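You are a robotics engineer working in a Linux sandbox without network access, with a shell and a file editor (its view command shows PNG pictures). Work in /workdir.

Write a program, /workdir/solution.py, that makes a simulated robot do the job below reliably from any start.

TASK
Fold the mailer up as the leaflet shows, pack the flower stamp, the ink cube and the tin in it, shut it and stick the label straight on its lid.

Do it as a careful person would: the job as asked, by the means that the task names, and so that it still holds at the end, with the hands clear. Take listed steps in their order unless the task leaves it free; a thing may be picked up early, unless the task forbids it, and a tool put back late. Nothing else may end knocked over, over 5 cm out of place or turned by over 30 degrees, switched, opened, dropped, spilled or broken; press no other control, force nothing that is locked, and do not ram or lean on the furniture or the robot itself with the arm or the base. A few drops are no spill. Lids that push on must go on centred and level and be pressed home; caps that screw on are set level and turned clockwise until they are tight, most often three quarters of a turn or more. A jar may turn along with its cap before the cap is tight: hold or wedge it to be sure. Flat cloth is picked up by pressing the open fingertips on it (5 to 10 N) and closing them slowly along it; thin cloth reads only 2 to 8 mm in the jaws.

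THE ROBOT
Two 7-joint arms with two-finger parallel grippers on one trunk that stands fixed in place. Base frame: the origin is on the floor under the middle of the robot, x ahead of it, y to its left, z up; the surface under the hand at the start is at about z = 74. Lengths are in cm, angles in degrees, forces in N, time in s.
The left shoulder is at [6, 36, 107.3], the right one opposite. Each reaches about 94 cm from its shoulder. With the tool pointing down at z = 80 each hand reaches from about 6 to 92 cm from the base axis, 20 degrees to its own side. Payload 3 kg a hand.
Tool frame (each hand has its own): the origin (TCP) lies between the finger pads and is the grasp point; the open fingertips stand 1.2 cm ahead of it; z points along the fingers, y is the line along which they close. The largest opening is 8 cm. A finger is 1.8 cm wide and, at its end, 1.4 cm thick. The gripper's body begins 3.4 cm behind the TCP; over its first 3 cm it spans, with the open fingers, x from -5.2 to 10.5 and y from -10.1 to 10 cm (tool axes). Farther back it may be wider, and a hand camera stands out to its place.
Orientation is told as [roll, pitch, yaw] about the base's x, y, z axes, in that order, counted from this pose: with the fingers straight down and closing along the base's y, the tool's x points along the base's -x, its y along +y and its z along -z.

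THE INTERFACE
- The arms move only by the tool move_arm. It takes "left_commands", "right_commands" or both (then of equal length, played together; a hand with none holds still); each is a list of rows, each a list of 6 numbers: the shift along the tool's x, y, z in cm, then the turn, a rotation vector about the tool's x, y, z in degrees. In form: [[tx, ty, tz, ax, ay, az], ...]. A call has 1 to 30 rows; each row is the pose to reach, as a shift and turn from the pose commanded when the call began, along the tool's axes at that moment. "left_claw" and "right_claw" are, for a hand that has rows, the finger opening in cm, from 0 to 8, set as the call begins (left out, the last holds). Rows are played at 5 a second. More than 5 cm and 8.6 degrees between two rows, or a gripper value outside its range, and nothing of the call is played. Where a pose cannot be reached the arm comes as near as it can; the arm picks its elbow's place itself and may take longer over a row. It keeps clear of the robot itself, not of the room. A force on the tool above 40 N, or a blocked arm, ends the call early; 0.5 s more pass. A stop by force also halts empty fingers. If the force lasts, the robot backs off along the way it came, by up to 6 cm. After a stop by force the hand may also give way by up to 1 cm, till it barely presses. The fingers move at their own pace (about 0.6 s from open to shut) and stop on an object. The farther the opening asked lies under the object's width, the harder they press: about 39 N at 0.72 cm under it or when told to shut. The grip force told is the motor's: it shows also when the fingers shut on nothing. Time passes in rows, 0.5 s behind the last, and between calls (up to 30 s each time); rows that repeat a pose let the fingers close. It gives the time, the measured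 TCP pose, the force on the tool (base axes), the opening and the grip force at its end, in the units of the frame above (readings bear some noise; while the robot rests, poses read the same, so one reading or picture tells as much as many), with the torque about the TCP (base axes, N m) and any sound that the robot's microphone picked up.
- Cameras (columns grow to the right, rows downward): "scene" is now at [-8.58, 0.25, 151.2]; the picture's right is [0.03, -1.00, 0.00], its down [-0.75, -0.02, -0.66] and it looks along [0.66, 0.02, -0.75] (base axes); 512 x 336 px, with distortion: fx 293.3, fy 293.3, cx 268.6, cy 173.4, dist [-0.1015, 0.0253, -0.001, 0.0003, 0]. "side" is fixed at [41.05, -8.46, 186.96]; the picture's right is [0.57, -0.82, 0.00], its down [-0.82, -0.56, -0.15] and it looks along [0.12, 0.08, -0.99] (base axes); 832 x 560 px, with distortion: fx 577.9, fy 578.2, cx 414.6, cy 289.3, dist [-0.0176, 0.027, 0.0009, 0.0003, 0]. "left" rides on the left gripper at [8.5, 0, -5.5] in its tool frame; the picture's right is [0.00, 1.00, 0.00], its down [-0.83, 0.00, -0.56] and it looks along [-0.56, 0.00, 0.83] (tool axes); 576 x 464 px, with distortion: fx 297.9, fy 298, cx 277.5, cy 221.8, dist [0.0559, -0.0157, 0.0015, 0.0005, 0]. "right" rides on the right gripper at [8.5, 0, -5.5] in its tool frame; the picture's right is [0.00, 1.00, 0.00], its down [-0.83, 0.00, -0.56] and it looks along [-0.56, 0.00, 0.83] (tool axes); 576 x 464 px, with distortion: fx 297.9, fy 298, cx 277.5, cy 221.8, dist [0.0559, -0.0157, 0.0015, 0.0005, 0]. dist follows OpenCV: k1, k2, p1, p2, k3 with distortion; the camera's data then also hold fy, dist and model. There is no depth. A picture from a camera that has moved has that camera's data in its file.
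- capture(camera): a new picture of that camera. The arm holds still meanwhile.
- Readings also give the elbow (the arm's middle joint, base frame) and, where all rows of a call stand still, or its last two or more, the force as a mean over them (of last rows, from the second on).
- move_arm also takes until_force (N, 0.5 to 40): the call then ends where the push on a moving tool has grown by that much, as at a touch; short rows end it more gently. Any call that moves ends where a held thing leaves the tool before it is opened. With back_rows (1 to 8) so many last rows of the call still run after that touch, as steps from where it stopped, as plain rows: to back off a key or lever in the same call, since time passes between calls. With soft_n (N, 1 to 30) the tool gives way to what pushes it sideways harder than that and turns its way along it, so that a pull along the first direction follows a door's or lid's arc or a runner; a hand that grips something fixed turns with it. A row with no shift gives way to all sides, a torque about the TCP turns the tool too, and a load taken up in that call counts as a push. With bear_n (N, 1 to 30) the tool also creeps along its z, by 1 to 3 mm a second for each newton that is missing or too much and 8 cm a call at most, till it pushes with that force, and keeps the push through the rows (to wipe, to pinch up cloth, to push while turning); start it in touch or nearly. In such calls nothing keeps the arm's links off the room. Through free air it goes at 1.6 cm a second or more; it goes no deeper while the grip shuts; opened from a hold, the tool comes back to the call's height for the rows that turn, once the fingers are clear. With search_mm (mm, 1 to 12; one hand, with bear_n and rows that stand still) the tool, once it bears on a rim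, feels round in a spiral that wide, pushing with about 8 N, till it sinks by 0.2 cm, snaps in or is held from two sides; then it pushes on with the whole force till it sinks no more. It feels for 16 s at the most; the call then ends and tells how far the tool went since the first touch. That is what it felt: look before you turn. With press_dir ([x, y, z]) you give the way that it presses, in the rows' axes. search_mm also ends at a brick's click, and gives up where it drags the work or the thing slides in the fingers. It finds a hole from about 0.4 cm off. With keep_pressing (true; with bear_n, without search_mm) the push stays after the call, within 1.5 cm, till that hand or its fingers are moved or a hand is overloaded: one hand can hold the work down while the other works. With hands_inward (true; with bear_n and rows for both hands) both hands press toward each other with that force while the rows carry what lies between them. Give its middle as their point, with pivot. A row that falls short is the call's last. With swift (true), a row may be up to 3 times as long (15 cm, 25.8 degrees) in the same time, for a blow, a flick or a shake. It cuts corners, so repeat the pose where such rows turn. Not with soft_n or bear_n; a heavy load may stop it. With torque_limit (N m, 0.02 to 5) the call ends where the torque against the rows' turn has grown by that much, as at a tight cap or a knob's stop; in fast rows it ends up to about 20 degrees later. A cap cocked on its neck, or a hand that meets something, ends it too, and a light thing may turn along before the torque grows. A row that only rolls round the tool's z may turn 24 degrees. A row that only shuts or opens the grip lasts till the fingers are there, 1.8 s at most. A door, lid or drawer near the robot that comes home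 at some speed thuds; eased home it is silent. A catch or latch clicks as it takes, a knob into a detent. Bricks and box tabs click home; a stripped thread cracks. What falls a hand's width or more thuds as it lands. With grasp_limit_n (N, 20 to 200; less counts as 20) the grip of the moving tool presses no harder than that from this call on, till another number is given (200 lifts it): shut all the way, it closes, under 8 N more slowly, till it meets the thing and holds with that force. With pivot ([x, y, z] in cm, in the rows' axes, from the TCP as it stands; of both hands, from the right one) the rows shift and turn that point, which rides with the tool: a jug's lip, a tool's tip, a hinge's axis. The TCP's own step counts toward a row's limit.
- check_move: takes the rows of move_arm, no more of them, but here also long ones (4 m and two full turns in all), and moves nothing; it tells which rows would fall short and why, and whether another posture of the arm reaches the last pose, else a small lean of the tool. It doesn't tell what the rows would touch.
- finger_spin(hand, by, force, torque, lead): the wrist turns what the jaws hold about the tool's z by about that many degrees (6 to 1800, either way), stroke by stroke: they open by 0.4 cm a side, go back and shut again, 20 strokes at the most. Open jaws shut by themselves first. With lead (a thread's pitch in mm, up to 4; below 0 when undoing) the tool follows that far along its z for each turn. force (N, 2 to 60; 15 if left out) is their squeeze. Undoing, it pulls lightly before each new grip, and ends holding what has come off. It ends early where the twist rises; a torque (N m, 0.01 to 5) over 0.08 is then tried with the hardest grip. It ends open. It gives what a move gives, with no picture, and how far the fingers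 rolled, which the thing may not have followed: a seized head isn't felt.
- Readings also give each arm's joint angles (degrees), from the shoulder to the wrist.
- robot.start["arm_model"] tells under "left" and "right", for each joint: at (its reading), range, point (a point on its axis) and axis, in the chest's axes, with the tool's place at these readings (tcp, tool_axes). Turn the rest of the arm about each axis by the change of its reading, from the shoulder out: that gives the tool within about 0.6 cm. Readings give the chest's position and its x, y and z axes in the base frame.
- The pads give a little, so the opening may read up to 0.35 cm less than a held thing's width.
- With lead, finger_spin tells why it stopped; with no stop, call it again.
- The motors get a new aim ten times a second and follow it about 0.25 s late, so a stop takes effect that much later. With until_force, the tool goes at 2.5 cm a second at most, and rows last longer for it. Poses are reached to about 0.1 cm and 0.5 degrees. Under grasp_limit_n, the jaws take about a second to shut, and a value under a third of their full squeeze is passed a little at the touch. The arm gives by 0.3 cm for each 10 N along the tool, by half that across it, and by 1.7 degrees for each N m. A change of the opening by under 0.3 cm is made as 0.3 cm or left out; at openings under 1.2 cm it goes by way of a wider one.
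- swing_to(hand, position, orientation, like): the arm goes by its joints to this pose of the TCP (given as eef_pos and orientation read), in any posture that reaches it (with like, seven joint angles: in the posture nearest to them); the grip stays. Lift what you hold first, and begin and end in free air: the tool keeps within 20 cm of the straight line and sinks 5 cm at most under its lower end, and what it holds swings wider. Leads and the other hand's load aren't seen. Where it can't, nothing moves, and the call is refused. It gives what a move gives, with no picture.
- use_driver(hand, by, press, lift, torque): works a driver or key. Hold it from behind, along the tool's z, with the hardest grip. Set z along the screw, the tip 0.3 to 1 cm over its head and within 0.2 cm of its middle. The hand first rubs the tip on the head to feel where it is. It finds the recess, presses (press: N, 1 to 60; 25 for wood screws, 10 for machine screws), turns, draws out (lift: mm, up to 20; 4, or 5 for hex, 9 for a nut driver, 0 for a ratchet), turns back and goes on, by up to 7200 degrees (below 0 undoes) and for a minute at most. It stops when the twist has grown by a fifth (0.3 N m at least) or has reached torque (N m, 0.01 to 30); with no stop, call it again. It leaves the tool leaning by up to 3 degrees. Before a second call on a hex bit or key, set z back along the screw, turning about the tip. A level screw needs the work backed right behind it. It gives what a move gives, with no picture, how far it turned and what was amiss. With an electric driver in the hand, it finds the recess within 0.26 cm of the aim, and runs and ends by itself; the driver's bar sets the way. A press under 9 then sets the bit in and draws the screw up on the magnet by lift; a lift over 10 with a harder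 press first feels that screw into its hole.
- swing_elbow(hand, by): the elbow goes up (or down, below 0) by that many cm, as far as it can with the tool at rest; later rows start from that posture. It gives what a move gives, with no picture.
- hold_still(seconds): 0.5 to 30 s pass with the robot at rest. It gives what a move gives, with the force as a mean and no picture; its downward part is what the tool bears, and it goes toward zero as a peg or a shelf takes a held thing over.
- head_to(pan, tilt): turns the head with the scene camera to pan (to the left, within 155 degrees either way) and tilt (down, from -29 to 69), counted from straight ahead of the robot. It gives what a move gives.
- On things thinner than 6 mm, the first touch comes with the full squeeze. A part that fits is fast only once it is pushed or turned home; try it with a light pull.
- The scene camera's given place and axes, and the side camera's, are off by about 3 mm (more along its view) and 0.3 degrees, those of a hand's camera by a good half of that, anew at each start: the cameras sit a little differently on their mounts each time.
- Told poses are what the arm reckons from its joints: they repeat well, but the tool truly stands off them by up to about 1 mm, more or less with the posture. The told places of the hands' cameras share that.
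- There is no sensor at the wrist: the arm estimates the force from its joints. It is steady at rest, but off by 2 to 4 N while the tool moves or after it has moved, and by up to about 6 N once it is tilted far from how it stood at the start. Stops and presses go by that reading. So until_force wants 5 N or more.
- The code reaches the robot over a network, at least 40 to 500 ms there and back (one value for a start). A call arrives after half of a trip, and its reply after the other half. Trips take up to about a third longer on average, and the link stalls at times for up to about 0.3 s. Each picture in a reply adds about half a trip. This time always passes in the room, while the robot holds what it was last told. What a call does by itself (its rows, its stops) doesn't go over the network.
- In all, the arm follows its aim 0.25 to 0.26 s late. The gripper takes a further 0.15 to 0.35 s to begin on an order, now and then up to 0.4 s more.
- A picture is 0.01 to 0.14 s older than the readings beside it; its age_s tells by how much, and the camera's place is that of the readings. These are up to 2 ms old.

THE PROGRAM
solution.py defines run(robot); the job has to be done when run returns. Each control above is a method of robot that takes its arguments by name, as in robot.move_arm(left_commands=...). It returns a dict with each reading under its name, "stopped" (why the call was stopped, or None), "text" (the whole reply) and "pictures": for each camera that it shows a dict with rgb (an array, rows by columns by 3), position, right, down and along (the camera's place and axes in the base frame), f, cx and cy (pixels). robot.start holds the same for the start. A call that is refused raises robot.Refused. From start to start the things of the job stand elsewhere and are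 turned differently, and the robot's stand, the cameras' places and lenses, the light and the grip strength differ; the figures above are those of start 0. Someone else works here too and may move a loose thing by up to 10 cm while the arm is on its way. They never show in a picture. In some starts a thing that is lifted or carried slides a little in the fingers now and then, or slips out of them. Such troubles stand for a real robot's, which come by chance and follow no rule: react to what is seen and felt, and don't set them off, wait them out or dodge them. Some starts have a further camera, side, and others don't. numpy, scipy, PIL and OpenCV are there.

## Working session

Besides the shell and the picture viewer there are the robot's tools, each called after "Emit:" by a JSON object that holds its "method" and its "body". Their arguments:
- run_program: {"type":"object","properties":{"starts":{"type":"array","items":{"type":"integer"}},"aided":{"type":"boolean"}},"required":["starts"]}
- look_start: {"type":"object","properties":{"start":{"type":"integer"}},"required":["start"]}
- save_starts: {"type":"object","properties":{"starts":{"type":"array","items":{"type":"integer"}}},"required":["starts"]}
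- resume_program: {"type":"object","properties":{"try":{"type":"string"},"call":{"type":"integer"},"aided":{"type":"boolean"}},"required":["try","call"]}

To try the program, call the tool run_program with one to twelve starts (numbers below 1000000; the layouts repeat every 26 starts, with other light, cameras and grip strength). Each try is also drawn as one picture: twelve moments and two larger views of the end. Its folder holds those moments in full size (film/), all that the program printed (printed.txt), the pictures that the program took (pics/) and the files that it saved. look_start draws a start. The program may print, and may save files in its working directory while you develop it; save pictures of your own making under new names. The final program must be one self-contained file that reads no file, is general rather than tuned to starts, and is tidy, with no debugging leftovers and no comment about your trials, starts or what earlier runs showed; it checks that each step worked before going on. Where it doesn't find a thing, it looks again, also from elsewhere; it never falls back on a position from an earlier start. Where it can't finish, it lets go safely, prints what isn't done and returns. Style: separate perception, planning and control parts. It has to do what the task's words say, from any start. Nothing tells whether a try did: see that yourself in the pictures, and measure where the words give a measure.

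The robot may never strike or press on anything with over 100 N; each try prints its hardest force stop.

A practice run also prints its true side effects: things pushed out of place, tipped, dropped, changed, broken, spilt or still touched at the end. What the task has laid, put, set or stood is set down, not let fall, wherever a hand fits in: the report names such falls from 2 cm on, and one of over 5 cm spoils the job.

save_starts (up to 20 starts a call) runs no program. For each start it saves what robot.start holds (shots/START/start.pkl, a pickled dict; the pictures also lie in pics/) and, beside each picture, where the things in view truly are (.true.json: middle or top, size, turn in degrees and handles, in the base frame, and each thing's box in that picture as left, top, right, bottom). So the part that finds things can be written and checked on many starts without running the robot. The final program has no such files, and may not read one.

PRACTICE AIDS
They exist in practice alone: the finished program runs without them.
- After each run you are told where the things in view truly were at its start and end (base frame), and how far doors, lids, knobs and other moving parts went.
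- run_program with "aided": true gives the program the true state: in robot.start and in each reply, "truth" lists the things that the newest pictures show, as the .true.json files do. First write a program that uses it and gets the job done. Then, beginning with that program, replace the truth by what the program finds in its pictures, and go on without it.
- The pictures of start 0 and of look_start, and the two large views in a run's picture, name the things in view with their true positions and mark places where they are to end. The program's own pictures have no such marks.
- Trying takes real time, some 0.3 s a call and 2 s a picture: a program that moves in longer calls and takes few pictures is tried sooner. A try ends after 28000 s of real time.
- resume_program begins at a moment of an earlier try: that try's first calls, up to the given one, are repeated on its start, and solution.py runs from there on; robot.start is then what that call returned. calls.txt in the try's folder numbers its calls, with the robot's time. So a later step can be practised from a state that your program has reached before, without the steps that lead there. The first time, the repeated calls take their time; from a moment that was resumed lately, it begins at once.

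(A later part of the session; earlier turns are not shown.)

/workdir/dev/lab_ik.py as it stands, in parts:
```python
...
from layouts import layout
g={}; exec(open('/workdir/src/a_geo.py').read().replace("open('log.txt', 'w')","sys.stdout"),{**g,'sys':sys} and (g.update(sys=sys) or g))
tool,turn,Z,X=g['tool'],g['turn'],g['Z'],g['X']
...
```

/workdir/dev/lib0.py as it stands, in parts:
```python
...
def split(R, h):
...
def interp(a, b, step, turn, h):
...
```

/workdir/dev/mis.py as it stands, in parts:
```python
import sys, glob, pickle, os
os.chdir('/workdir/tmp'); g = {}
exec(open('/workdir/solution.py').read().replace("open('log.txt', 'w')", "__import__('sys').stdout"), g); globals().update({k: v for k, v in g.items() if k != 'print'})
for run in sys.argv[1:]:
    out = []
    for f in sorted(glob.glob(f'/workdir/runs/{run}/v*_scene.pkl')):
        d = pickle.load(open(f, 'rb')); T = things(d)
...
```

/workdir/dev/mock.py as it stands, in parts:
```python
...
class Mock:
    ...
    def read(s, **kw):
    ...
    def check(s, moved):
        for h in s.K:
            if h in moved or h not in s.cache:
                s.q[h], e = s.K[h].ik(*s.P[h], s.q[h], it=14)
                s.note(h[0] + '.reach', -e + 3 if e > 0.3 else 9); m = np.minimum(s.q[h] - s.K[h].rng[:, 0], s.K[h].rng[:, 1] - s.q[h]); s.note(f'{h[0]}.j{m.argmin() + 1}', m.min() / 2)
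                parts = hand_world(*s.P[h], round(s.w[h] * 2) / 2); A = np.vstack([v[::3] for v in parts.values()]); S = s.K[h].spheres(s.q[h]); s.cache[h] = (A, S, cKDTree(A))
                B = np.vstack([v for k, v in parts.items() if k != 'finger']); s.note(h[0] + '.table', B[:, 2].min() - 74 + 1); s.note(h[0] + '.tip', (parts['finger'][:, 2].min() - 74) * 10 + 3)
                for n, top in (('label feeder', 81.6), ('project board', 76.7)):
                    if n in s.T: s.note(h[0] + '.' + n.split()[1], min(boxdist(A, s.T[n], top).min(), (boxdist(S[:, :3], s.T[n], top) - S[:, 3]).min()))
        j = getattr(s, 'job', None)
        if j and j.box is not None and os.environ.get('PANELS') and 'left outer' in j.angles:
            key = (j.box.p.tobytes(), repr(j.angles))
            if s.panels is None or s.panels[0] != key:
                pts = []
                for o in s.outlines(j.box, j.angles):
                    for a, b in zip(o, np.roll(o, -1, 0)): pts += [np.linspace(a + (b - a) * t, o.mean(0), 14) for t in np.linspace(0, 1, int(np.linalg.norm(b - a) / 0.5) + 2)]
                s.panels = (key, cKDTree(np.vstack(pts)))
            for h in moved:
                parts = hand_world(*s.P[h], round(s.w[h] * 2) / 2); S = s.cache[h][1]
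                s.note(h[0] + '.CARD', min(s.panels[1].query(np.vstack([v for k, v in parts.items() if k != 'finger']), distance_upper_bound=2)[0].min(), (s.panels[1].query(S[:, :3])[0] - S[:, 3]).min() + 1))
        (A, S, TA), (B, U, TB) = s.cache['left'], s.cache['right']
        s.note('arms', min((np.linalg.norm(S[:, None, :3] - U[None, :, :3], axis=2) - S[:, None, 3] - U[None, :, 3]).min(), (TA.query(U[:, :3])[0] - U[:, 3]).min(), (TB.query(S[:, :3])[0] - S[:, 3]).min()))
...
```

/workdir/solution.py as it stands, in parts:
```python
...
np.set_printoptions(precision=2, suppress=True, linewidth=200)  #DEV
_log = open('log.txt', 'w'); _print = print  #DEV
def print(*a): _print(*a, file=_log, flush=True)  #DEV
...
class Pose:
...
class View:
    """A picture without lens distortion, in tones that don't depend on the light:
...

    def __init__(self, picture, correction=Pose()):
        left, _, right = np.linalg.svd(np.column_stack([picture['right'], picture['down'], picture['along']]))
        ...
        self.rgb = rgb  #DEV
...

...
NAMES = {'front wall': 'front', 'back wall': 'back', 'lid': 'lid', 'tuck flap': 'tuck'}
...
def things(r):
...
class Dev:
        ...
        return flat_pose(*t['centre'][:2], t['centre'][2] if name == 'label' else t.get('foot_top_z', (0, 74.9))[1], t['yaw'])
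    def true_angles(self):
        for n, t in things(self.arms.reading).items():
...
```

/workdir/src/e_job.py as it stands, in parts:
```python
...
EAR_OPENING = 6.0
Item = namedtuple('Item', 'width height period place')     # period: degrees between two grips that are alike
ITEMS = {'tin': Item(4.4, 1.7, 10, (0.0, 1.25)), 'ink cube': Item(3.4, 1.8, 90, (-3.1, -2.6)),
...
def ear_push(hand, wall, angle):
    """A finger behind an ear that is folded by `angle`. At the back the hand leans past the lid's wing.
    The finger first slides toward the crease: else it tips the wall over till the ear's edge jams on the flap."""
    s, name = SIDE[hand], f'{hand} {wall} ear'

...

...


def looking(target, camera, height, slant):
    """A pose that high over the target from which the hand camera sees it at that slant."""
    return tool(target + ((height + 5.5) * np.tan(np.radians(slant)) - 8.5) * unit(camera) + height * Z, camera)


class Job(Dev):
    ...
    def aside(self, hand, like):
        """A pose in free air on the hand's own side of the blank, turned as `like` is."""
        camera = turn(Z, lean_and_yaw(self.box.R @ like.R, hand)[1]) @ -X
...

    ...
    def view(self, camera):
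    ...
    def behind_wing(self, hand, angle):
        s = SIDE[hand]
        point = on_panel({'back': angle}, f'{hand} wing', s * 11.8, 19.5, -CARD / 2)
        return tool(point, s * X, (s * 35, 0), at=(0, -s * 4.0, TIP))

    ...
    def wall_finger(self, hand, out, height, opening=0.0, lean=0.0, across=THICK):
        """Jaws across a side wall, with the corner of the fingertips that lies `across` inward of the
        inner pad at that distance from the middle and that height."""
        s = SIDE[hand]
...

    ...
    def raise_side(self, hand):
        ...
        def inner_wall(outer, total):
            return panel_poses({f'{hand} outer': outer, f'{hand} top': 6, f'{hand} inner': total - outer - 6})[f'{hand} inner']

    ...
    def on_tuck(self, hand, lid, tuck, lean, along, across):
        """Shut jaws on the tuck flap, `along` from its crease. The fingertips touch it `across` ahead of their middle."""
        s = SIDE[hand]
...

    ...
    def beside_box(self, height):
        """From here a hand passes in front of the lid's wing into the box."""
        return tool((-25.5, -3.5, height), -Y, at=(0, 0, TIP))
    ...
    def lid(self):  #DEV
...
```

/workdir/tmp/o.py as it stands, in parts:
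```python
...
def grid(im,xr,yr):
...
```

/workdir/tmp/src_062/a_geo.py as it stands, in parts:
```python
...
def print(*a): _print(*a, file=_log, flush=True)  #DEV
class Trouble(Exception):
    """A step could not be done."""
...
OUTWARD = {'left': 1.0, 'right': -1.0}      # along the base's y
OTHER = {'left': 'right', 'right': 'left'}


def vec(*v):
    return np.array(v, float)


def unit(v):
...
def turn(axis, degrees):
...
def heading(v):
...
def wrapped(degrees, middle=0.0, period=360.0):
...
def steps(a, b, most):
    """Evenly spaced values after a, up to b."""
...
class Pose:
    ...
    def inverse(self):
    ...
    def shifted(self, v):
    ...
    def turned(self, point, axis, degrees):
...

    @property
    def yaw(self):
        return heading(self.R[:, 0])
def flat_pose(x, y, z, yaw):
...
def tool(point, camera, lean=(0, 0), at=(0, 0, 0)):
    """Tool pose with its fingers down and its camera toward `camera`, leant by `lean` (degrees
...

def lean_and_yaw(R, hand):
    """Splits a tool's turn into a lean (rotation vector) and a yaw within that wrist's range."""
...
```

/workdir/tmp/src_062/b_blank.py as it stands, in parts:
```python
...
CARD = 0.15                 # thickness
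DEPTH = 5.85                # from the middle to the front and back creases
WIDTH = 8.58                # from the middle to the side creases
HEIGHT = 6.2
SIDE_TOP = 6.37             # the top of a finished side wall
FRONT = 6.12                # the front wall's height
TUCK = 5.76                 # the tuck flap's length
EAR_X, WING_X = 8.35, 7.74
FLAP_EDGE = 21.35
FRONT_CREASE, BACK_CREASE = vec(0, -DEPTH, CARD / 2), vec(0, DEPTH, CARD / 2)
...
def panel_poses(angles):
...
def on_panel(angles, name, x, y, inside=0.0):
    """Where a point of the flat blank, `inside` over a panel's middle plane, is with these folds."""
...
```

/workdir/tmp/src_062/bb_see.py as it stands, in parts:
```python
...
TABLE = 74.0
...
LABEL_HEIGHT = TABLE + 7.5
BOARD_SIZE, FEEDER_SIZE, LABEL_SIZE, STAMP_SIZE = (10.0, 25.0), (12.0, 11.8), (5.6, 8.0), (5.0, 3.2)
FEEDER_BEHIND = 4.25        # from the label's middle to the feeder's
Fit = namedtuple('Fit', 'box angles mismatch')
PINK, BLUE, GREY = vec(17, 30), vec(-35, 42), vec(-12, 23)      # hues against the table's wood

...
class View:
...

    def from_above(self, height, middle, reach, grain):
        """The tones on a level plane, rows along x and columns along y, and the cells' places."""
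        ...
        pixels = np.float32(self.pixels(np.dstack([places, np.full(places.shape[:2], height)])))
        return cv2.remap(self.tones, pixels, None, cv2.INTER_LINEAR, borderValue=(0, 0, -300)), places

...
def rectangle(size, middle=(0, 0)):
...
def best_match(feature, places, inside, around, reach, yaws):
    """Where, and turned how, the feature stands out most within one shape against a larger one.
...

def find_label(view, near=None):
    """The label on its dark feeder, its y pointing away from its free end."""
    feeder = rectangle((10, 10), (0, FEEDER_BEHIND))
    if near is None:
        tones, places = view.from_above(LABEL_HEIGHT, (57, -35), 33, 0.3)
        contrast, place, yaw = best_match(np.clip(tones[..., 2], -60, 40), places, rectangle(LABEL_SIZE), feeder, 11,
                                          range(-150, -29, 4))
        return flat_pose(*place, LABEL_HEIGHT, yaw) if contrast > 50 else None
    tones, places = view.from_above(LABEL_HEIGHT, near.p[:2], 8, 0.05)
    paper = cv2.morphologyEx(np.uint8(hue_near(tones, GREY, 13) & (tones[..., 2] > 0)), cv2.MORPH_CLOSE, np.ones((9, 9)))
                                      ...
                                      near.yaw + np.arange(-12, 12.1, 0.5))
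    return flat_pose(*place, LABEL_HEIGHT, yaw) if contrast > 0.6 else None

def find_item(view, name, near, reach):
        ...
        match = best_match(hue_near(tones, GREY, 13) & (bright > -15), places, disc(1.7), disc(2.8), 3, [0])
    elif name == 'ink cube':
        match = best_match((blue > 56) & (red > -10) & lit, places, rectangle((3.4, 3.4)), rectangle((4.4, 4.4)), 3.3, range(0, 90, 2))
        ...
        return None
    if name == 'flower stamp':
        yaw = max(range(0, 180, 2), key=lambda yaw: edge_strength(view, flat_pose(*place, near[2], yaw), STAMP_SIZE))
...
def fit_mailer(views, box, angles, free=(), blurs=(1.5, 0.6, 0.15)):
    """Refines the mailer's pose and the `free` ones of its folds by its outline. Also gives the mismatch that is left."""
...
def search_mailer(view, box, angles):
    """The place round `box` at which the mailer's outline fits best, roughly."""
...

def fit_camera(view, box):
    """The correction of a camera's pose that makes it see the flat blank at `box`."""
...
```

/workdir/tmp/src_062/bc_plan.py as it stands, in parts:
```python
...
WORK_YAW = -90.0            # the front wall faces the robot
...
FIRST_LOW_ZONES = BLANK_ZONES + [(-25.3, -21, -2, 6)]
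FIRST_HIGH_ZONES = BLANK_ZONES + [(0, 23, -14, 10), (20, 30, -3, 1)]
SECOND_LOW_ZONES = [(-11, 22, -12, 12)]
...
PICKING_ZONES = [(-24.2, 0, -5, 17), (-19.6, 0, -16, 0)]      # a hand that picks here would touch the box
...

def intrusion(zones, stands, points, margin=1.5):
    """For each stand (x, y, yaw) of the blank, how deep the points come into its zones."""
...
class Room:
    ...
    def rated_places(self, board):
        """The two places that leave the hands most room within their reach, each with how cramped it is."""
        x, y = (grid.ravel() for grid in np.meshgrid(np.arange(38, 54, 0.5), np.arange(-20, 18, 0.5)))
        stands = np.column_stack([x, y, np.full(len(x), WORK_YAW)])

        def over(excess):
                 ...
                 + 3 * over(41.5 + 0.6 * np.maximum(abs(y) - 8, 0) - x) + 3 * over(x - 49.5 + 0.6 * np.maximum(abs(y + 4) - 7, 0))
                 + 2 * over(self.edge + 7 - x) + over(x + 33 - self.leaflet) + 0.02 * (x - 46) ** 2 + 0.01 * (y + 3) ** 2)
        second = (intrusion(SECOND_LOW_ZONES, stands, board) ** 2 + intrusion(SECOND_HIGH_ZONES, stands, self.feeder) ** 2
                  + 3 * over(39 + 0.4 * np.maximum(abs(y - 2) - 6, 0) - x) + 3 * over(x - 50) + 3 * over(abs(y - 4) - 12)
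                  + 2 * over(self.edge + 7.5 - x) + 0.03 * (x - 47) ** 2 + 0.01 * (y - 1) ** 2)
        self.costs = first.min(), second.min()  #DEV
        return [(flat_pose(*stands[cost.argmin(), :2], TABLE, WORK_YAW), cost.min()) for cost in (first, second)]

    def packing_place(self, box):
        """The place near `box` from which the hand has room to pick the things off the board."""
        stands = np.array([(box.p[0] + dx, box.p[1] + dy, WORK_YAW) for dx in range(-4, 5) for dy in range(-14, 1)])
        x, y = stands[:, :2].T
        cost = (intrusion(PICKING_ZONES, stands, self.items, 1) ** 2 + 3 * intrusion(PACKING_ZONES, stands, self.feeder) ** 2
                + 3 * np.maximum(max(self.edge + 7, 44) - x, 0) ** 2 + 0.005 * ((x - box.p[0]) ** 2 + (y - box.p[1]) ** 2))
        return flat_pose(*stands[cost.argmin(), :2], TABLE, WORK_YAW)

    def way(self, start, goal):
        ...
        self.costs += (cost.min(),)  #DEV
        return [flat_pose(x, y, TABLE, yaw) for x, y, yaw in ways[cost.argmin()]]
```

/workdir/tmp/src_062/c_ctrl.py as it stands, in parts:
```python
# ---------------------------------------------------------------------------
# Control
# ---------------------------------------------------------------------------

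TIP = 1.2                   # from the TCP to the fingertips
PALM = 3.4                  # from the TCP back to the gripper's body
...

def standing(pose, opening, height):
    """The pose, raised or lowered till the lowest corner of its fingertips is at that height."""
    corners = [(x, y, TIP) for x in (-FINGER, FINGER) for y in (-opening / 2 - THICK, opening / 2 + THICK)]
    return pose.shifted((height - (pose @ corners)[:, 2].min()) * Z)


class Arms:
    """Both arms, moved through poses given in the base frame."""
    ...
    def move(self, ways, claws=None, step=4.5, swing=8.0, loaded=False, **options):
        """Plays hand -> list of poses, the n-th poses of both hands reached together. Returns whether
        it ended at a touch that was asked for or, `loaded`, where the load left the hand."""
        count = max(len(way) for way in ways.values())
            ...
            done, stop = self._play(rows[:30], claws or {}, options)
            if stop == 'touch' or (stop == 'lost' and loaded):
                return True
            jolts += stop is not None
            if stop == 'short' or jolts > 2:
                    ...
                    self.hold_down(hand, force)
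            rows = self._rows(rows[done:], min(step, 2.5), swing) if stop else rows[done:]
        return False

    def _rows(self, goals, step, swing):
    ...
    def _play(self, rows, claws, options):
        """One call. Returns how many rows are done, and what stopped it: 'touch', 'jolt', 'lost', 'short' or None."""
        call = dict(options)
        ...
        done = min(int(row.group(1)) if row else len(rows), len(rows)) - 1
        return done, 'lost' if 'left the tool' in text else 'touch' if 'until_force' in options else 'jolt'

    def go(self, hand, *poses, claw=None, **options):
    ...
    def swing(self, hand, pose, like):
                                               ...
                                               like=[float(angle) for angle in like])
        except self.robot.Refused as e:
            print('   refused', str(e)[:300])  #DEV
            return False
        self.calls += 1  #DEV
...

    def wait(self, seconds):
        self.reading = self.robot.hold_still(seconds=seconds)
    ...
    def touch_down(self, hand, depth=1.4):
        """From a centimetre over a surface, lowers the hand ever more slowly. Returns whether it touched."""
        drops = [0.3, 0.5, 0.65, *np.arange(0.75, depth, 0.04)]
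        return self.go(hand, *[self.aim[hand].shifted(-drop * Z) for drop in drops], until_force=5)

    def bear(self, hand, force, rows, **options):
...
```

```bash
cd /workdir; cp -r src tmp/src_064; python3 - <<'E'
import re
def sub(f, a, b, n=1):
    s=open(f).read(); assert s.count(a)>=1, (f,a); open(f,'w').write(s.replace(a,b) if n==0 else s.replace(a,b,n))
# geometry
sub('src/a_geo.py','''OTHER = {'left': 'right', 'right': 'left'}
''','''OTHER = {'left': 'right', 'right': 'left'}
SHOULDER = {'left': np.array([6.0, 36.0]), 'right': np.array([6.0, -36.0])}
TIP = 1.2                   # from the TCP to the fingertips
PALM = 3.4                  # from the TCP back to the gripper's body
FINGER = 0.9                # half a finger's width
THICK = 1.4                 # a finger's thickness at its end
''')
sub('src/a_geo.py','''    @property
    def yaw(self):''','''    def near(self, other, distance, degrees):
        return np.linalg.norm(self.p - other.p) < distance and abs(wrapped(self.yaw - other.yaw)) < degrees

    @property
    def yaw(self):''')
sub('src/a_geo.py','''def lean_and_yaw(''','''def standing(pose, opening, height):
    """The pose, raised or lowered till the lowest corner of its fingertips is at that height."""
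    corners = [(x, y, TIP) for x in (-FINGER, FINGER) for y in (-opening / 2 - THICK, opening / 2 + THICK)]
    return pose.shifted((height - (pose @ corners)[:, 2].min()) * Z)


def lean_and_yaw(''')
s=open('src/c_ctrl.py').read()
a=s.index('TIP = 1.2'); b=s.index('class Arms')
s=s[:a]+s[b:]
s=s.replace('# Control\n','# Control: the arms\n')
s=s.replace('''together. Returns whether
        it ended at a touch that was asked for or, `loaded`, where the load left the hand."""''','''together. Ends early, and returns why,
        at a touch that was asked for ('touch', or 'knock' if it was hard) or, `loaded`, where the load is 'lost'."""''')
s=s.replace('''            if stop == 'touch' or (stop == 'lost' and loaded):
                return True
''','''            if stop in ('touch', 'knock') or (stop == 'lost' and loaded):
                return stop
''')
s=s.replace('''rows[done:]
        return False
''','''rows[done:]
        return None
''')
s=s.replace('''and what stopped it: 'touch', 'jolt', 'lost', 'short' or None."""''','''and what stopped it, if anything."""''')
s=s.replace('''        return done, 'lost' if 'left the tool' in text else 'touch' if 'until_force' in options else 'jolt'
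''','''        if 'left the tool' in text:
            return done, 'lost'
        if 'until_force' in options:
            return done, 'knock' if 'passed its limit' in text else 'touch'
        return done, 'jolt'
''')
s=s.replace('''        drops = [0.3, 0.5, 0.65, *np.arange(0.75, depth, 0.04)]
        return self.go(hand, *[self.aim[hand].shifted(-drop * Z) for drop in drops], until_force=5)
''','''        over, drops = self.aim[hand], [0.3, 0.5, 0.65, *np.arange(0.75, depth, 0.04)]
        for _ in range(3):
            stop = self.go(hand, *[over.shifted(-drop * Z) for drop in drops], until_force=5)
            if stop != 'knock':
                return stop is not None
            self.go(hand, over)     # the hand has given way, so its height tells nothing
        raise Trouble(f'the {hand} hand could not touch down gently')
''')
s=s.replace('''    def wait(self, seconds):''','''    def turn_head(self, pan, tilt):
        self.reading = self.robot.head_to(pan=pan, tilt=tilt)
        self.calls += 1  #DEV

    def wait(self, seconds):''')
s=s.replace('''        except self.robot.Refused as e:
            print('   refused', str(e)[:300])  #DEV
''','''        except self.robot.Refused:
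            print('   refused', traceback.format_exc()[-300:])  #DEV
''')
open('src/c_ctrl.py','w').write(s)

# perception
sub('src/bb_see.py','''    tones, places = view.from_above(LABEL_HEIGHT, near.p[:2], 8, 0.05)''','''    tones, places = view.from_above(near.p[2], near.p[:2], 8, 0.05)''')
sub('src/bb_see.py','''    return flat_pose(*place, LABEL_HEIGHT, yaw) if contrast > 0.6 else None''','''    return flat_pose(*place, near.p[2], yaw) if contrast > 0.6 else None''')
sub('src/bb_see.py','''def find_label(view, near=None):
    """The label on its dark feeder, its y pointing away from its free end."""
    feeder = rectangle((10, 10), (0, FEEDER_BEHIND))
    if near is None:
        tones, places = view.from_above(LABEL_HEIGHT, (57, -35), 33, 0.3)
        contrast, place, yaw = best_match(np.clip(tones[..., 2], -60, 40), places, rectangle(LABEL_SIZE), feeder, 11,
                                          range(-150, -29, 4))
        return flat_pose(*place, LABEL_HEIGHT, yaw) if contrast > 50 else None
''','''def find_fed_label(scene):
    """The label on its dark feeder, its y pointing away from its free end."""
    tones, places = scene.from_above(LABEL_HEIGHT, (57, -35), 33, 0.3)
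    contrast, place, yaw = best_match(np.clip(tones[..., 2], -60, 40), places, rectangle(LABEL_SIZE),
                                      rectangle((10, 10), (0, FEEDER_BEHIND)), 11, range(-150, -29, 4))
    return flat_pose(*place, LABEL_HEIGHT, yaw) if contrast > 50 else None


def find_label(view, near):
    """The label's exact pose, seen from close by."""
''')
sub('src/bb_see.py','''def fit_camera(view, box):''','''def track_mailer(views, box, angles, free, guesses):
    """The best fit from any of the guesses at the folds, the first being the likeliest. It searches round `box` if none is good."""
    fits = [fit_mailer(views, box, {**angles, **guess}, free) for guess in guesses]
    if min(fit.mismatch for fit in fits) > GOOD_FIT:
        fits += [fit_mailer(views, search_mailer(views[0], box, fit.angles), fit.angles, free) for fit in fits]
    print('   mismatch', [round(float(fit.mismatch), 3) for fit in fits])  #DEV
    return min(fits, key=lambda fit: fit.mismatch + 0.004 * (fit is not fits[0]))


def fit_camera(view, box):''')
sub('src/bb_see.py','''PINK, BLUE, GREY''','''GOOD_FIT, POOR_FIT = 0.15, 0.25
PINK, BLUE, GREY''')

# places
sub('src/bc_plan.py',"(0, 23, -14, 10), (20, 30, -3, 1)]","(0, 23, -14, 10), (20, 28.3, -1.5, 3)]")
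sub('src/bc_plan.py','''        x, y = (grid.ravel() for grid in np.meshgrid(np.arange(38, 54, 0.5), np.arange(-20, 18, 0.5)))
        stands = np.column_stack([x, y, np.full(len(x), WORK_YAW)])
''','''        grids = np.meshgrid(np.arange(38, 54, 0.5), np.arange(-20, 18, 0.5), (0, -6, -12))
        x, y, skew = (grid.ravel() for grid in grids)
        stands = np.column_stack([x, y, WORK_YAW + skew])
''')
sub('src/bc_plan.py',"0.01 * (y + 3) ** 2)","0.01 * (y + 3) ** 2 + 0.25 * abs(skew))")
sub('src/bc_plan.py',"0.01 * (y - 1) ** 2)","0.01 * (y - 1) ** 2 + 0.4 * abs(skew))")
sub('src/bc_plan.py','''        return [(flat_pose(*stands[cost.argmin(), :2], TABLE, WORK_YAW), cost.min()) for cost in (first, second)]''','''        return [(on_table(stands[cost.argmin()]), cost.min()) for cost in (first, second)]''')
sub('src/bc_plan.py','''def intrusion(''','''def on_table(stand):
    return flat_pose(stand[0], stand[1], TABLE, stand[2])


def intrusion(''')
sub('src/bc_plan.py',"[flat_pose(x, y, TABLE, yaw) for x, y, yaw in ways[cost.argmin()]]","[on_table(stand) for stand in ways[cost.argmin()]]")
sub('src/bc_plan.py','''    def packing_place(self, box):
        """The place near `box` from which the hand has room to pick the things off the board."""''','''    def packing_place(self, box, things):
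        """The place near `box` that leaves the hand room to pick things up at these points."""''')
sub('src/bc_plan.py',"(box.p[0] + dx, box.p[1] + dy, WORK_YAW) for","(box.p[0] + dx, box.p[1] + dy, box.yaw) for")
sub('src/bc_plan.py',"intrusion(PICKING_ZONES, stands, self.items, 1)","intrusion(PICKING_ZONES, stands, things, 1)")
sub('src/bc_plan.py',"return flat_pose(*stands[cost.argmin(), :2], TABLE, WORK_YAW)","return on_table(stands[cost.argmin()])")
E
cat > src/bd_poses.py <<'E'


# ---------------------------------------------------------------------------
# Planning: poses of the hands, in the blank's frame unless they are given a thing's pose
# ---------------------------------------------------------------------------

SIDE = {'left': -1.0, 'right': 1.0}         # along the blank's x, as it lies for the work
EAR_OPENING = 6.0
FLAP = 6.3                                  # from a side flap's edge to the crease that it is lifted round
LID_TOP = HEIGHT + 0.2
LABEL_LEAN = 52                             # as flat as the table lets the hand lie
LABEL_X = 2.0                               # the leaflet shows the label this far right of the lid's middle
PEEL_BAR = -1.35                            # where the label leaves the feeder, from the label's middle
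Item = namedtuple('Item', 'width height period place')      # period: degrees between two grips that are alike
ITEMS = {'flower stamp': Item(5.0, 1.8, 180, (2.2, -2.6)),
         'ink cube': Item(3.4, 1.8, 90, (-3.1, -2.6)),
         'tin': Item(4.4, 1.7, 10, (-0.8, 1.35))}


def looking(target, camera, height, slant):
    """A pose that high over the target from which the hand camera sees it at that slant."""
    return tool(target + ((height + 5.5) * np.tan(np.radians(slant)) - 8.5) * unit(camera) + height * Z, camera)


def waiting_pose(box, hand, like):
    """A pose in free air on the hand's own side of the blank, turned as `like` is."""
    camera = turn(Z, lean_and_yaw(box.R @ like.R, hand)[1]) @ -X
    place = vec(np.clip(box.p[0], 48, 56), box.p[1] + 29 * OUTWARD[hand], box.p[2] + 22)
    return box.inverse() @ tool(place, camera)


def board_hold(board):
    """Fingertips between the things on the board."""
    spot = max(board @ [(0, y, 1) for y in (-4.2, 4.2)], key=lambda spot: np.linalg.norm(spot[:2] - SHOULDER['left']))
    return tool(spot, max((sign * board.R[:, 1] for sign in (1, -1)), key=lambda v: v @ vec(-0.5, 1, 0)), at=(0, 0, TIP))


def edge_ways(on_edge, length, beyond, floor, last):
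    """Three ways for a fingertip that presses on a flat panel's edge: up with that edge, round behind the
    panel when it has sprung back, and over till the panel is folded by `last`."""
    def on_arc(angle, radius, under=0.0):
        a = np.radians(angle)
        return on_edge(radius * np.cos(a) - beyond, floor + radius * np.sin(a) - under)

    up = [on_arc(a, length - np.interp(a, [0, 8, 25, 45, 64], [0.35, 0.35, 0.5, 0.5, 0.35])) for a in steps(0, 64, 4)]
    behind = [on_arc(62, length + 1), on_arc(35, length + 1.5), on_arc(15, length + 1.2), on_arc(15, length + 0.7, 0.9)]
    over = [on_arc(a, np.interp(a, [70, 100], [length, length - 1.2]), np.interp(a, [15, 25, 70, 100], [0.9, 1.2, 1.2, 0]))
            for a in steps(10, last, 7)]
    return up + up[-1:] * 5, behind, over


def front_lift(box):
    """For the flat blank as it lies: the hand that lifts the front wall, the other hand's hold on the base, and
    on_edge(out, height), which puts the lifting fingertip that far from the crease and that high."""
    worker = 'right' if box.R[1, 1] > -0.05 else 'left'
    outward, ahead, _ = box.R.T @ (OUTWARD[worker] * Y)
    x = 5.0 * np.sign(outward) if abs(outward) > 0.5 else -3.0 * np.sign(box.R[0, 0])
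    hold = standing(tool((x - 4.5 * outward, 3.4, 0), Y, (-14 * outward, 30), at=(FINGER, 0, TIP)), 0, CARD + 1)

    def on_edge(out, height):
        lean = np.interp(out, [1.0, 4.0], [17, 0]) * vec(outward, min(1.3 * ahead, 0))
        pose = tool((x, -DEPTH - out, height), -Y, lean, at=(-FINGER, 0, TIP))
        return pose.shifted(-THICK * abs(np.sin(np.radians(lean[0]))) * Z)

    return worker, hold, on_edge


def front_grip(lean):
    """Pinches the front wall and holds it upright."""
    return tool((5.0, -DEPTH, HEIGHT - 1.2), X, (lean, 0))


def carried_base(grip, angle):
    """The grip on the front wall, with the base folded up from the back wall by that angle."""
    return grip.turned(FRONT_CREASE, X, 0.7 * angle).turned(BACK_CREASE, X, -angle)


def back_hold():
    return standing(tool((-9.0, 11.5, 0), Y, (-3, 33), at=(FINGER, 0, TIP)), 0, CARD + 1)


def flap_hold(hand):
    s = SIDE[hand]
    return standing(tool((s * 17.0, -1.0, 0), s * X, (s * 12, 0), at=(FINGER, 0, TIP)), 5.5, CARD + 1)


def front_push(angle, opening):
    """The outside of a finger against the front wall. Open jaws keep the hand off the back wall."""
    a = np.radians(angle)
    radius, under = np.interp(angle, [70, 100], [FRONT, 5.0]), np.interp(angle, [70, 100], [1.1, 0])
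    return tool((4.0, -DEPTH - radius * np.cos(a), radius * np.sin(a) - under + CARD), X, (10, 0),
                at=(0, -opening / 2 - THICK, TIP))


def behind_tuck(angle):
    """Fingers behind the far end of the back wall, lid and tuck flap, while these are still in one plane."""
    a = np.radians(angle)
    return tool((3.0, DEPTH + 23.4 * np.cos(a), 23.4 * np.sin(a) - 2.6), Y, (0, np.interp(angle, [55, 85], [0, 48])),
                at=(-FINGER, 0, TIP))


def back_push(angle):
    point = on_panel({'back': angle}, 'back', 3.0, DEPTH + 5.3, -CARD / 2)
    return tool(point, Y, (0, np.interp(angle, [86, 148], [48, 5])), at=(-FINGER, 0, TIP))


def ear_push(hand, wall, angle):
    """A finger behind an ear that is folded by `angle`. At the back the hand leans past the lid's wing.
    The finger first slides toward the crease: else it tips the wall over till the ear's edge jams on the flap."""
    s, name = SIDE[hand], f'{hand} {wall} ear'

    def along(*values):
        return np.interp(angle, [-16, 0, 25, 50, 70, 95, 125, 150], values)

    if wall == 'back':
        skew, radius = along(93, 93, 86, 74, 62, 52, 38, 20), along(5.1, 5.1, 4.7, 4.3, 4.2, 4.2, 4.4, 4.6)
        outward, ahead = along(28, 28, 31, 33, 34, 34, 29, 14), along(-5, 1, 3, 0, -2, -3, -6, -10)
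    else:
        skew, radius = along(-38, -36, -30, -24, -18, -12, -10, -10), along(4.4, 4.4, 3.8, 3.5, 3.8, 4.3, 4.6, 4.7)
        outward, ahead = along(6, 6, 8, 10, 10, 12, 14, 15), along(-6, -6, -6, -4, -2, 0, 2, 4)
    panel = panel_poses({wall: along(84, 84, 84, 84, 84, 84, 82, 79), name: angle})[name]
    point = panel @ vec(s * (EAR_X + radius), (1 if wall == 'back' else -1) * (DEPTH + 2.4), 0)
    pose = tool((*point[:2], 2.4), turn(Z, s * skew) @ -Y, (s * outward, ahead), at=(0, -s * EAR_OPENING / 2, TIP))
    inward = unit(panel.R[:, 2] * (1, 1, 0))
    return pose.shifted(-FINGER * abs(inward @ pose.R[:, 0]) * inward)


def behind_wing(hand, angle):
    """A finger behind the lid's flat wing, with the back wall at that angle."""
    s = SIDE[hand]
    point = on_panel({'back': angle}, f'{hand} wing', s * 11.8, 19.5, -CARD / 2)
    return tool(point, s * X, (s * 35, 0), at=(0, -s * 4.0, TIP))


def before_front(hand, gap, height=4.2):
    s = SIDE[hand]
    return tool((s * 7.0, -DEPTH - gap, height), -Y, at=(-FINGER, -s * EAR_OPENING / 2, TIP))


def wall_finger(hand, out, height, opening=0.0, lean=0.0, across=THICK):
    """Jaws across a side wall, with the corner of the fingertips that lies `across` inward of the
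    inner pad at that distance from the middle and that height."""
    s = SIDE[hand]
    return tool((s * out, -1.0, height), -Y, (s * lean, 0), at=(0, s * (opening / 2 + across), TIP))


def behind_side(hand, out, height, opening, lean=0.0):
    """Jaws across a side wall, the outer pad against its outside."""
    return wall_finger(hand, out + CARD / 2, height, opening, lean, -opening)


def side_push(hand, angle):
    a = np.radians(angle)
    return behind_side(hand, WIDTH + 5.3 * np.cos(a), 5.3 * np.sin(a), 5.0, 40)


def inner_grip(hand, angle):
    """Pinches a side's inner wall, with the outer wall raised by that angle (from 4 on)."""
    def inner_wall(outer):
        folds = {f'{hand} outer': outer, f'{hand} top': 6, f'{hand} inner': 80 - 0.8 * (outer - 4)}
        return panel_poses(folds)[f'{hand} inner']

    grip = tool(inner_wall(4) @ vec(SIDE[hand] * (FLAP_EDGE - 1.2), -1.0, CARD / 2), -Y)
    return inner_wall(angle) @ inner_wall(4).inverse() @ grip


def wall_hold(hand):
    """Fingertips over the top of a finished side wall, the hand turned clear of the lid's wing."""
    s = SIDE[hand]
    outward = turn(Z, -s * 15) @ (s * X)
    return tool((s * (WIDTH - 0.235), -3.8, SIDE_TOP + 1), outward, 38 * outward[:2], at=(FINGER, 0, TIP))


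def item_grip(name, item):
    """The left hand's grip on a thing. Close to its shoulder the arm reaches only with the hand leaning outward."""
    outward = (item.p - (*SHOULDER['left'], 0)) * (1, 1, 0)
    lean = np.clip(2.5 * (31.5 - np.linalg.norm(outward)), 0, 20)
    facing = outward if lean > 0 else vec(-0.8, 0.6, 0)
    camera = max((turn(Z, item.yaw + 90 + a) @ X for a in range(0, 360, ITEMS[name].period)), key=lambda v: v @ facing)
    return tool(item.p - 1.1 * Z, camera, lean * unit(outward)[:2], at=(0, 0, TIP))


def beside_box(height):
    """From here a hand passes in front of the lid's wing into the box."""
    return tool((-25.5, -3.5, height), -Y, at=(0, 0, TIP))


def in_box(name):
    """Holds a thing over its place, as low as the walls let the hand come. At the back it leans off the lid."""
    x, y = ITEMS[name].place
    return tool((x, y, 2.2), -Y, (0, -9), at=(0, 0, TIP)) if y > 0 else tool((x, y, 1.95), -Y, at=(0, 0, TIP))


def over_base(point):
    return abs(point[0]) < WIDTH and abs(point[1]) < DEPTH


def wing_push(hand, angle):
    """A finger behind a wing of the upright lid, which gives way a little."""
    s, a = SIDE[hand], np.radians(angle)
    give = np.interp(angle, [0, 20, 50, 90, 120, 150], [0, 0.8, 0.6, 0, -0.4, -1.0])
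    radius = np.interp(angle, [0, 60, 90, 120], [4.3, 4.3, 4.6, 4.3])
    point = vec(s * (WING_X + radius * np.cos(a)), DEPTH - radius * np.sin(a) - give, HEIGHT + 5.5)
    return tool(point, -Y, (s * 75, 0), at=(FINGER * np.interp(angle, [70, 110], [1, -1]), -s * THICK, TIP))


def on_tuck(hand, lid, tuck, lean, along, across):
    """Shut jaws on the tuck flap, `along` from its crease. The fingertips touch it `across` ahead of their middle."""
    s = SIDE[hand]
    point = on_panel({'back': 90, 'lid': lid, 'tuck': tuck}, 'tuck', s * 3.3, 23.51 + along, -CARD / 2)
    return tool(point, s * X, (0, -lean), at=(0, -s * across, TIP))


def tuck_ways(hand):
    """Four ways. The first tilts the lid, the second brings the fingertips onto the tuck flap's edge, the third
    folds the flap by pushing that edge toward the lid's hinge. The last lowers the lid and leads the flap inside
    the front wall: a finger's tip holds the flap in while its shoulder bears on the crease."""
    creasing = (22, 13, 13), (17, 28, 16), (12, 45, 16), (9, 62, 16), (8, 80, 16), (9, 97, 16)
    lowering = ((15, 108, 10, 3.9), (20, 112, -5, 3.8), (30, 113, -20, 3.7), (38, 113, -13, 3.6), (46, 114, -7, 3.4),
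                (54, 116, -2, 3.2), (60, 116, 0, 3.0), (66, 112, 0, 2.8), (73, 103, 0, 2.7))
    return ([on_tuck(hand, lid, max(lid / 5, 0), 0, TUCK - 1, -THICK) for lid in steps(-21, 27, 6)],
            [on_tuck(hand, 24, 4, 8, TUCK, -0.35)],
            [on_tuck(hand, *fold, TUCK, -0.35) for fold in creasing],
            [on_tuck(hand, *fold, THICK) for fold in lowering])


def on_lid(hand, angle):
    s = SIDE[hand]
    point = on_panel({'back': 90, 'lid': angle}, 'lid', s * 6.6, 20.0, -CARD / 2)
    return tool(point, s * X, (s * 28, 0), at=(FINGER, s * THICK, TIP))


def label_hand(label):
    """The hand that can pinch the label from the front, and its joint angles for that and over the lid."""
    out = -label.R[:, 1]
    if np.linalg.norm((label.p + 19 * out)[:2] - SHOULDER['left']) < 79.5:
        return 'left', (60, 55, -4, 75, -65, 35, 15), (64, 20, -9, 135, -100, 33, 58)
    flipped = wrapped(heading(SHOULDER['right'] - label.p[:2]) - heading(out)) < 3
    pinching = (20, 22, -20, 138, 140, 28, -60) if flipped else (5, 20, 0, 140, -135, 30, -110)
    return 'right', pinching, (47, 19, 3, 138, -105, 35, -123)


def label_pinch(label, along, height):
    return label @ tool((0, along, height), -X, (0, -LABEL_LEAN), at=(0, 0, TIP))


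def label_peel(label, length):
    """Holds the label's free end with that length peeled off the feeder."""
    slope = np.radians(np.interp(length, [0, 2], [38, 52]))
    return label_pinch(label, PEEL_BAR + length - (1.6 + length) * np.cos(slope), (1.6 + length) * np.sin(slope))


def label_laid(height):
    """Holds the label's near end that high over the lid, while its far end stays on its place."""
    reach = np.sqrt(6.7 ** 2 - (1.08 * height) ** 2)
    return tool((LABEL_X, 4.0 - reach, LID_TOP + height), -X, (0, -LABEL_LEAN), at=(0, 0, TIP))


def label_pin(hand):
    return standing(tool((LABEL_X, 2.0, 0), Y, (SIDE[hand] * 8, 20), at=(FINGER, 0, TIP)), 0, LID_TOP + 1)
E
sed -i "s/bb_see bc_plan c_ctrl/bb_see bc_plan bd_poses c_ctrl/" build
```

```text
(no output)
```

```bash
cd /workdir; cat > tmp/r.py <<'E'
import sys, glob, pickle, os
os.chdir('/workdir/tmp'); g = {}
exec(open('/workdir/solution.py').read().replace("open('log.txt', 'w')", "__import__('sys').stdout"), g); globals().update({k: v for k, v in g.items() if k != 'print'})
from multiprocessing import Pool
def one(f):
    d = pickle.load(open(f, 'rb')); T = things(d)
    if d['box'] is None or 'mailer' not in T or d['angles'].get('back',0)<60 or d['angles'].get('lid',0)>30: return
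    v = View(d['pic'], Pose(*d['correction'])); m = T['mailer']; true = flat_pose(*m['centre'][:2], 74, m['yaw'])
    ta={**d['true_angles'], **{NAMES[n[7:]]: t['now'] for n, t in T.items() if n[7:] in NAMES}}
    if ta.get('lid',0)>20: return
    a={**d['angles'],'lid':0,'front':86,'back':86}; done='left outer' in a
    if done: a.update(front=88,back=88)
    out=[]
    for free in (('front','back','lid'),('front','back'),('back',),()):
        fit=fit_mailer([v],true@flat_pose(0.3,-0.4,0,1),a,free); e=true.inverse()@fit.box; out.append([*e.p[:2],e.yaw])
    return f[14:], done, np.array(out)
R=[r for r in Pool(2).map(one, sorted(glob.glob('/workdir/runs/062_start[345]*/v*_scene.pkl')+glob.glob('/workdir/runs/05[78]_start0/v*_scene.pkl'))) if r]
for done in (False,True):
    E=np.array([r[2] for r in R if r[1]==done]); print(done,len(E)); print(np.hstack([E.mean(0),E.std(0),abs(E).max(0)]))
for run in ('061_start0',):
    for f in sorted(glob.glob(f'/workdir/runs/{run}/v*_scene.pkl')):
        d=pickle.load(open(f,'rb')); L=find_label(View(d['pic'],Pose(*d['correction']))); print(f[-13:], L and L.p)
E
OMP_NUM_THREADS=1 python3 tmp/r.py
```

```text
False 17
[[ 0.03  0.05 -0.09  0.16  0.1   0.31  0.32  0.25  0.55]
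 [ 0.02  0.04 -0.09  0.16  0.13  0.33  0.31  0.27  0.64]
 [ 0.02  0.04 -0.09  0.16  0.13  0.33  0.31  0.27  0.64]
 [ 0.01  0.24  0.29  0.16  0.35  1.28  0.37  1.51  5.23]]
True 51
[[-0.05  0.2   0.17  0.2   0.19  0.75  1.05  0.96  4.05]
 [-0.04  0.2   0.11  0.19  0.18  0.78  0.92  0.71  3.83]
 [-0.04  0.2   0.11  0.19  0.18  0.78  0.92  0.71  3.83]
 [-0.06  0.09 -0.04  0.29  0.4   1.24  1.75  2.71  8.08]]
v01_scene.pkl [ 72.6 -23.3  81.5]
v08_scene.pkl [ 60.9 -46.4  81.5]
```

```bash
cd /workdir; cat >> tmp/r.py <<'E'
for f,done,E in R:
    if abs(E[2,:2]).max()>0.4 or abs(E[2,2])>0.9: print(f,E[2],E[3])
E
OMP_NUM_THREADS=1 python3 tmp/r.py | grep pkl | grep 0
```

```text
v01_scene.pkl [ 72.6 -23.3  81.5]
v08_scene.pkl [ 60.9 -46.4  81.5]
058_start0/v15_scene.pkl [ 0.36  0.18 -0.98] [ 0.4  -0.41 -1.1 ]
062_start38/v13_scene.pkl [-0.09 -0.23  1.65] [-0.07  0.07  0.04]
062_start38/v18_scene.pkl [-0.19 -0.34  2.37] [-0.24 -0.18  1.83]
062_start42/v14_scene.pkl [-0.92  0.71 -3.83] [-1.75  2.71 -8.08]
```

```bash
cd /workdir; python3 - <<'E'
s=open('src/bb_see.py').read()
s=s.replace('''    def from_above(self, height''','''    def hide_beyond(self, x):
        """Blacks out all that is seen over that line across the table."""
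        rows, columns = np.indices(self.tones.shape[:2])
        rays = np.dstack([columns, rows, np.ones_like(rows)]) @ np.linalg.inv(self.lens).T @ self.pose.R.T
        self.tones[rays @ np.cross(vec(x, 0, TABLE) - self.pose.p, Y) > 0] = BLACK
        return self

    def from_above(self, height''').replace("borderValue=(0, 0, -300)","borderValue=BLACK").replace("GOOD_FIT, POOR_FIT =","BLACK = (0, 0, -300)\nGOOD_FIT, POOR_FIT =")
open('src/bb_see.py','w').write(s)
E
cat > tmp/r.py <<'E'
import sys, glob, pickle, os
os.chdir('/workdir/tmp'); g = {}
exec(''.join(open(f'/workdir/src/{f}.py').read() for f in 'a_geo b_blank bb_see d_truth'.split()).replace("open('log.txt', 'w')", "__import__('sys').stdout"), g); globals().update({k: v for k, v in g.items() if k != 'print'})
from multiprocessing import Pool
def one(f):
    d = pickle.load(open(f, 'rb')); T = things(d)
    if '42/v1' in f or d['box'] is None or 'mailer' not in T or d['angles'].get('back',0)<60 or d['angles'].get('lid',0)>30: return
    st=eval(open(os.path.dirname(f)+'/states.txt').readline())[2]
    m = T['mailer']; true = flat_pose(*m['centre'][:2], 74, m['yaw'])
    ta={**d['true_angles'], **{NAMES[n[7:]]: t['now'] for n, t in T.items() if n[7:] in NAMES}}
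    if ta.get('lid',0)>20: return
    a={**d['angles'],'lid':0,'front':86,'back':86}; done='left outer' in a
    if done: a.update(front=88,back=88)
    out=[]
    for hide in (0,1):
      v = View(d['pic'], Pose(*d['correction']))
      if hide: v.hide_beyond(st['span'][1])
      for free in (('back',),()):
        fit=fit_mailer([v],true@flat_pose(0.3,-0.4,0,1),a,free); e=true.inverse()@fit.box; out.append([*e.p[:2],e.yaw,fit.mismatch])
    return f[14:], done, np.array(out)
R=[r for r in Pool(2).map(one, sorted(glob.glob('/workdir/runs/062_start[345]*/v*_scene.pkl')+glob.glob('/workdir/runs/05[78]_start0/v*_scene.pkl'))) if r]
for done in (False,True):
    E=np.array([r[2] for r in R if r[1]==done]); print(done,len(E)); print(np.hstack([E.mean(0),E.std(0),abs(E).max(0)]))
for f,done,E in R:
    if abs(E[2+done,:2]).max()>0.35 or abs(E[2+done,2])>0.8: print(f,E[2],E[3])
E
OMP_NUM_THREADS=1 python3 tmp/r.py
```

```text
False 15
[[ 0.02  0.06 -0.05  0.04  0.17  0.12  0.32  0.02  0.31  0.27  0.54  0.09]
 [ 0.    0.17  0.    0.05  0.16  0.14  0.35  0.01  0.37  0.48  0.69  0.08]
 [ 0.01  0.07 -0.04  0.03  0.17  0.1   0.31  0.01  0.36  0.27  0.62  0.05]
 [-0.    0.15 -0.01  0.04  0.16  0.15  0.32  0.01  0.36  0.5   0.52  0.06]]
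True 50
[[-0.03  0.19  0.19  0.04  0.15  0.16  0.55  0.02  0.4   0.38  2.37  0.08]
 [-0.03  0.04  0.12  0.05  0.16  0.15  0.5   0.02  0.42  0.41  1.83  0.12]
 [-0.04  0.21  0.15  0.04  0.16  0.16  0.54  0.01  0.43  0.41  2.52  0.08]
 [-0.04  0.04  0.09  0.04  0.16  0.15  0.65  0.02  0.41  0.44  2.97  0.12]]
058_start0/v15_scene.pkl [ 0.37  0.17 -1.17  0.07] [ 0.31 -0.44 -2.97  0.12]
062_start38/v10_scene.pkl [-0.36 -0.04  0.16  0.04] [-0.36 -0.05 -0.04  0.04]
062_start38/v14_scene.pkl [-0.34 -0.1   0.32  0.02] [-0.35 -0.06  0.3   0.02]
062_start38/v15_scene.pkl [-0.43 -0.04 -0.29  0.02] [-0.35 -0.08  0.24  0.02]
062_start38/v16_scene.pkl [-0.43 -0.05  0.32  0.02] [-0.41  0.03  0.23  0.02]
062_start38/v17_scene.pkl [-0.36 -0.13  0.36  0.02] [-0.4  -0.05  0.07  0.02]
062_start38/v18_scene.pkl [-0.16 -0.36  2.52  0.03] [-0.23 -0.22  2.    0.03]
062_start39/v13_scene.pkl [-0.1   0.25 -0.79  0.06] [-0.12  0.28 -1.16  0.06]
062_start50/v33_scene.pkl [0.21 0.12 0.12 0.08] [ 0.22 -0.34  1.44  0.11]
```

```bash
cd /workdir; for f in runs/062_start*/log.txt runs/05[78]_start0/log.txt; do grep -E "look [0-9]+ err|edge beyond" $f | grep -B1 -E "edge beyond.*p=\[ *-?2[0-9]" | grep -v "^--" | sed -E 's/ q=.*//; s/.*err (\[[^]]*\] [-0-9.]*).*/\1/; s/.*(beyond [-0-9.]*).*\| (.*) w=.*/\1 \2/' | paste - - ; done; python3 dev/show.py tmp/a.png 3 150 100 380 240 runs/062_start38/v18_scene.pkl runs/058_start0/v15_scene.pkl
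```

```text
[-0.32 -0.07] -0.2	beyond 0.55 l p=[-22.2   -1.     1.15] F=[-9.7  0.5 -0.1]
[-0.3   0.06] 0.3	beyond 0.30 l p=[-22.29  -1.03   1.2 ] F=[-8.8 -0.4 -0.1]
[-0.11  0.22] -0.8	beyond 0.15 r p=[22.66 -0.95  1.28] F=[11.7 -0.8 -0.4]
[0.16 0.05] -0.6	beyond 0.05 l p=[-22.6   -0.94   1.31] F=[-9.   0.4 -3.5]
[ 0.1  -0.12] -0.7	beyond 0.20 l p=[-22.55  -1.02   1.27] F=[-8.6 -1.   0.6]
[ 0.17 -0.03] -0.0	beyond -0.20 l p=[-22.76  -1.01   1.28] F=[-8.8 -0.5  2.1]
[-0.06  0.21] 0.4	beyond 0.30 l p=[-22.48  -0.96   1.25] F=[-9.8  2.7  1. ]
[0.13 0.16] 0.6	beyond 0.15 r p=[22.54 -0.96  1.25] F=[ 7.2 -1.9  0.7]
[0.02 0.06] 0.1	beyond 0.15 l p=[-22.55  -1.01   1.26] F=[-8.5 -1.7  3.4]
[0.15 0.14] -0.3	beyond 0.30 r p=[22.42 -1.    1.28] F=[ 9.2 -0.5  0.4]
[-0.01  0.16] -0.3	beyond 0.20 l p=[-22.51  -1.03   1.31] F=[-10.1  -0.6  -0.9]
[0.16 0.08] 0.2	beyond 0.80 r p=[22.2  -0.92  1.29] F=[13.1  1.4  4.7]
```

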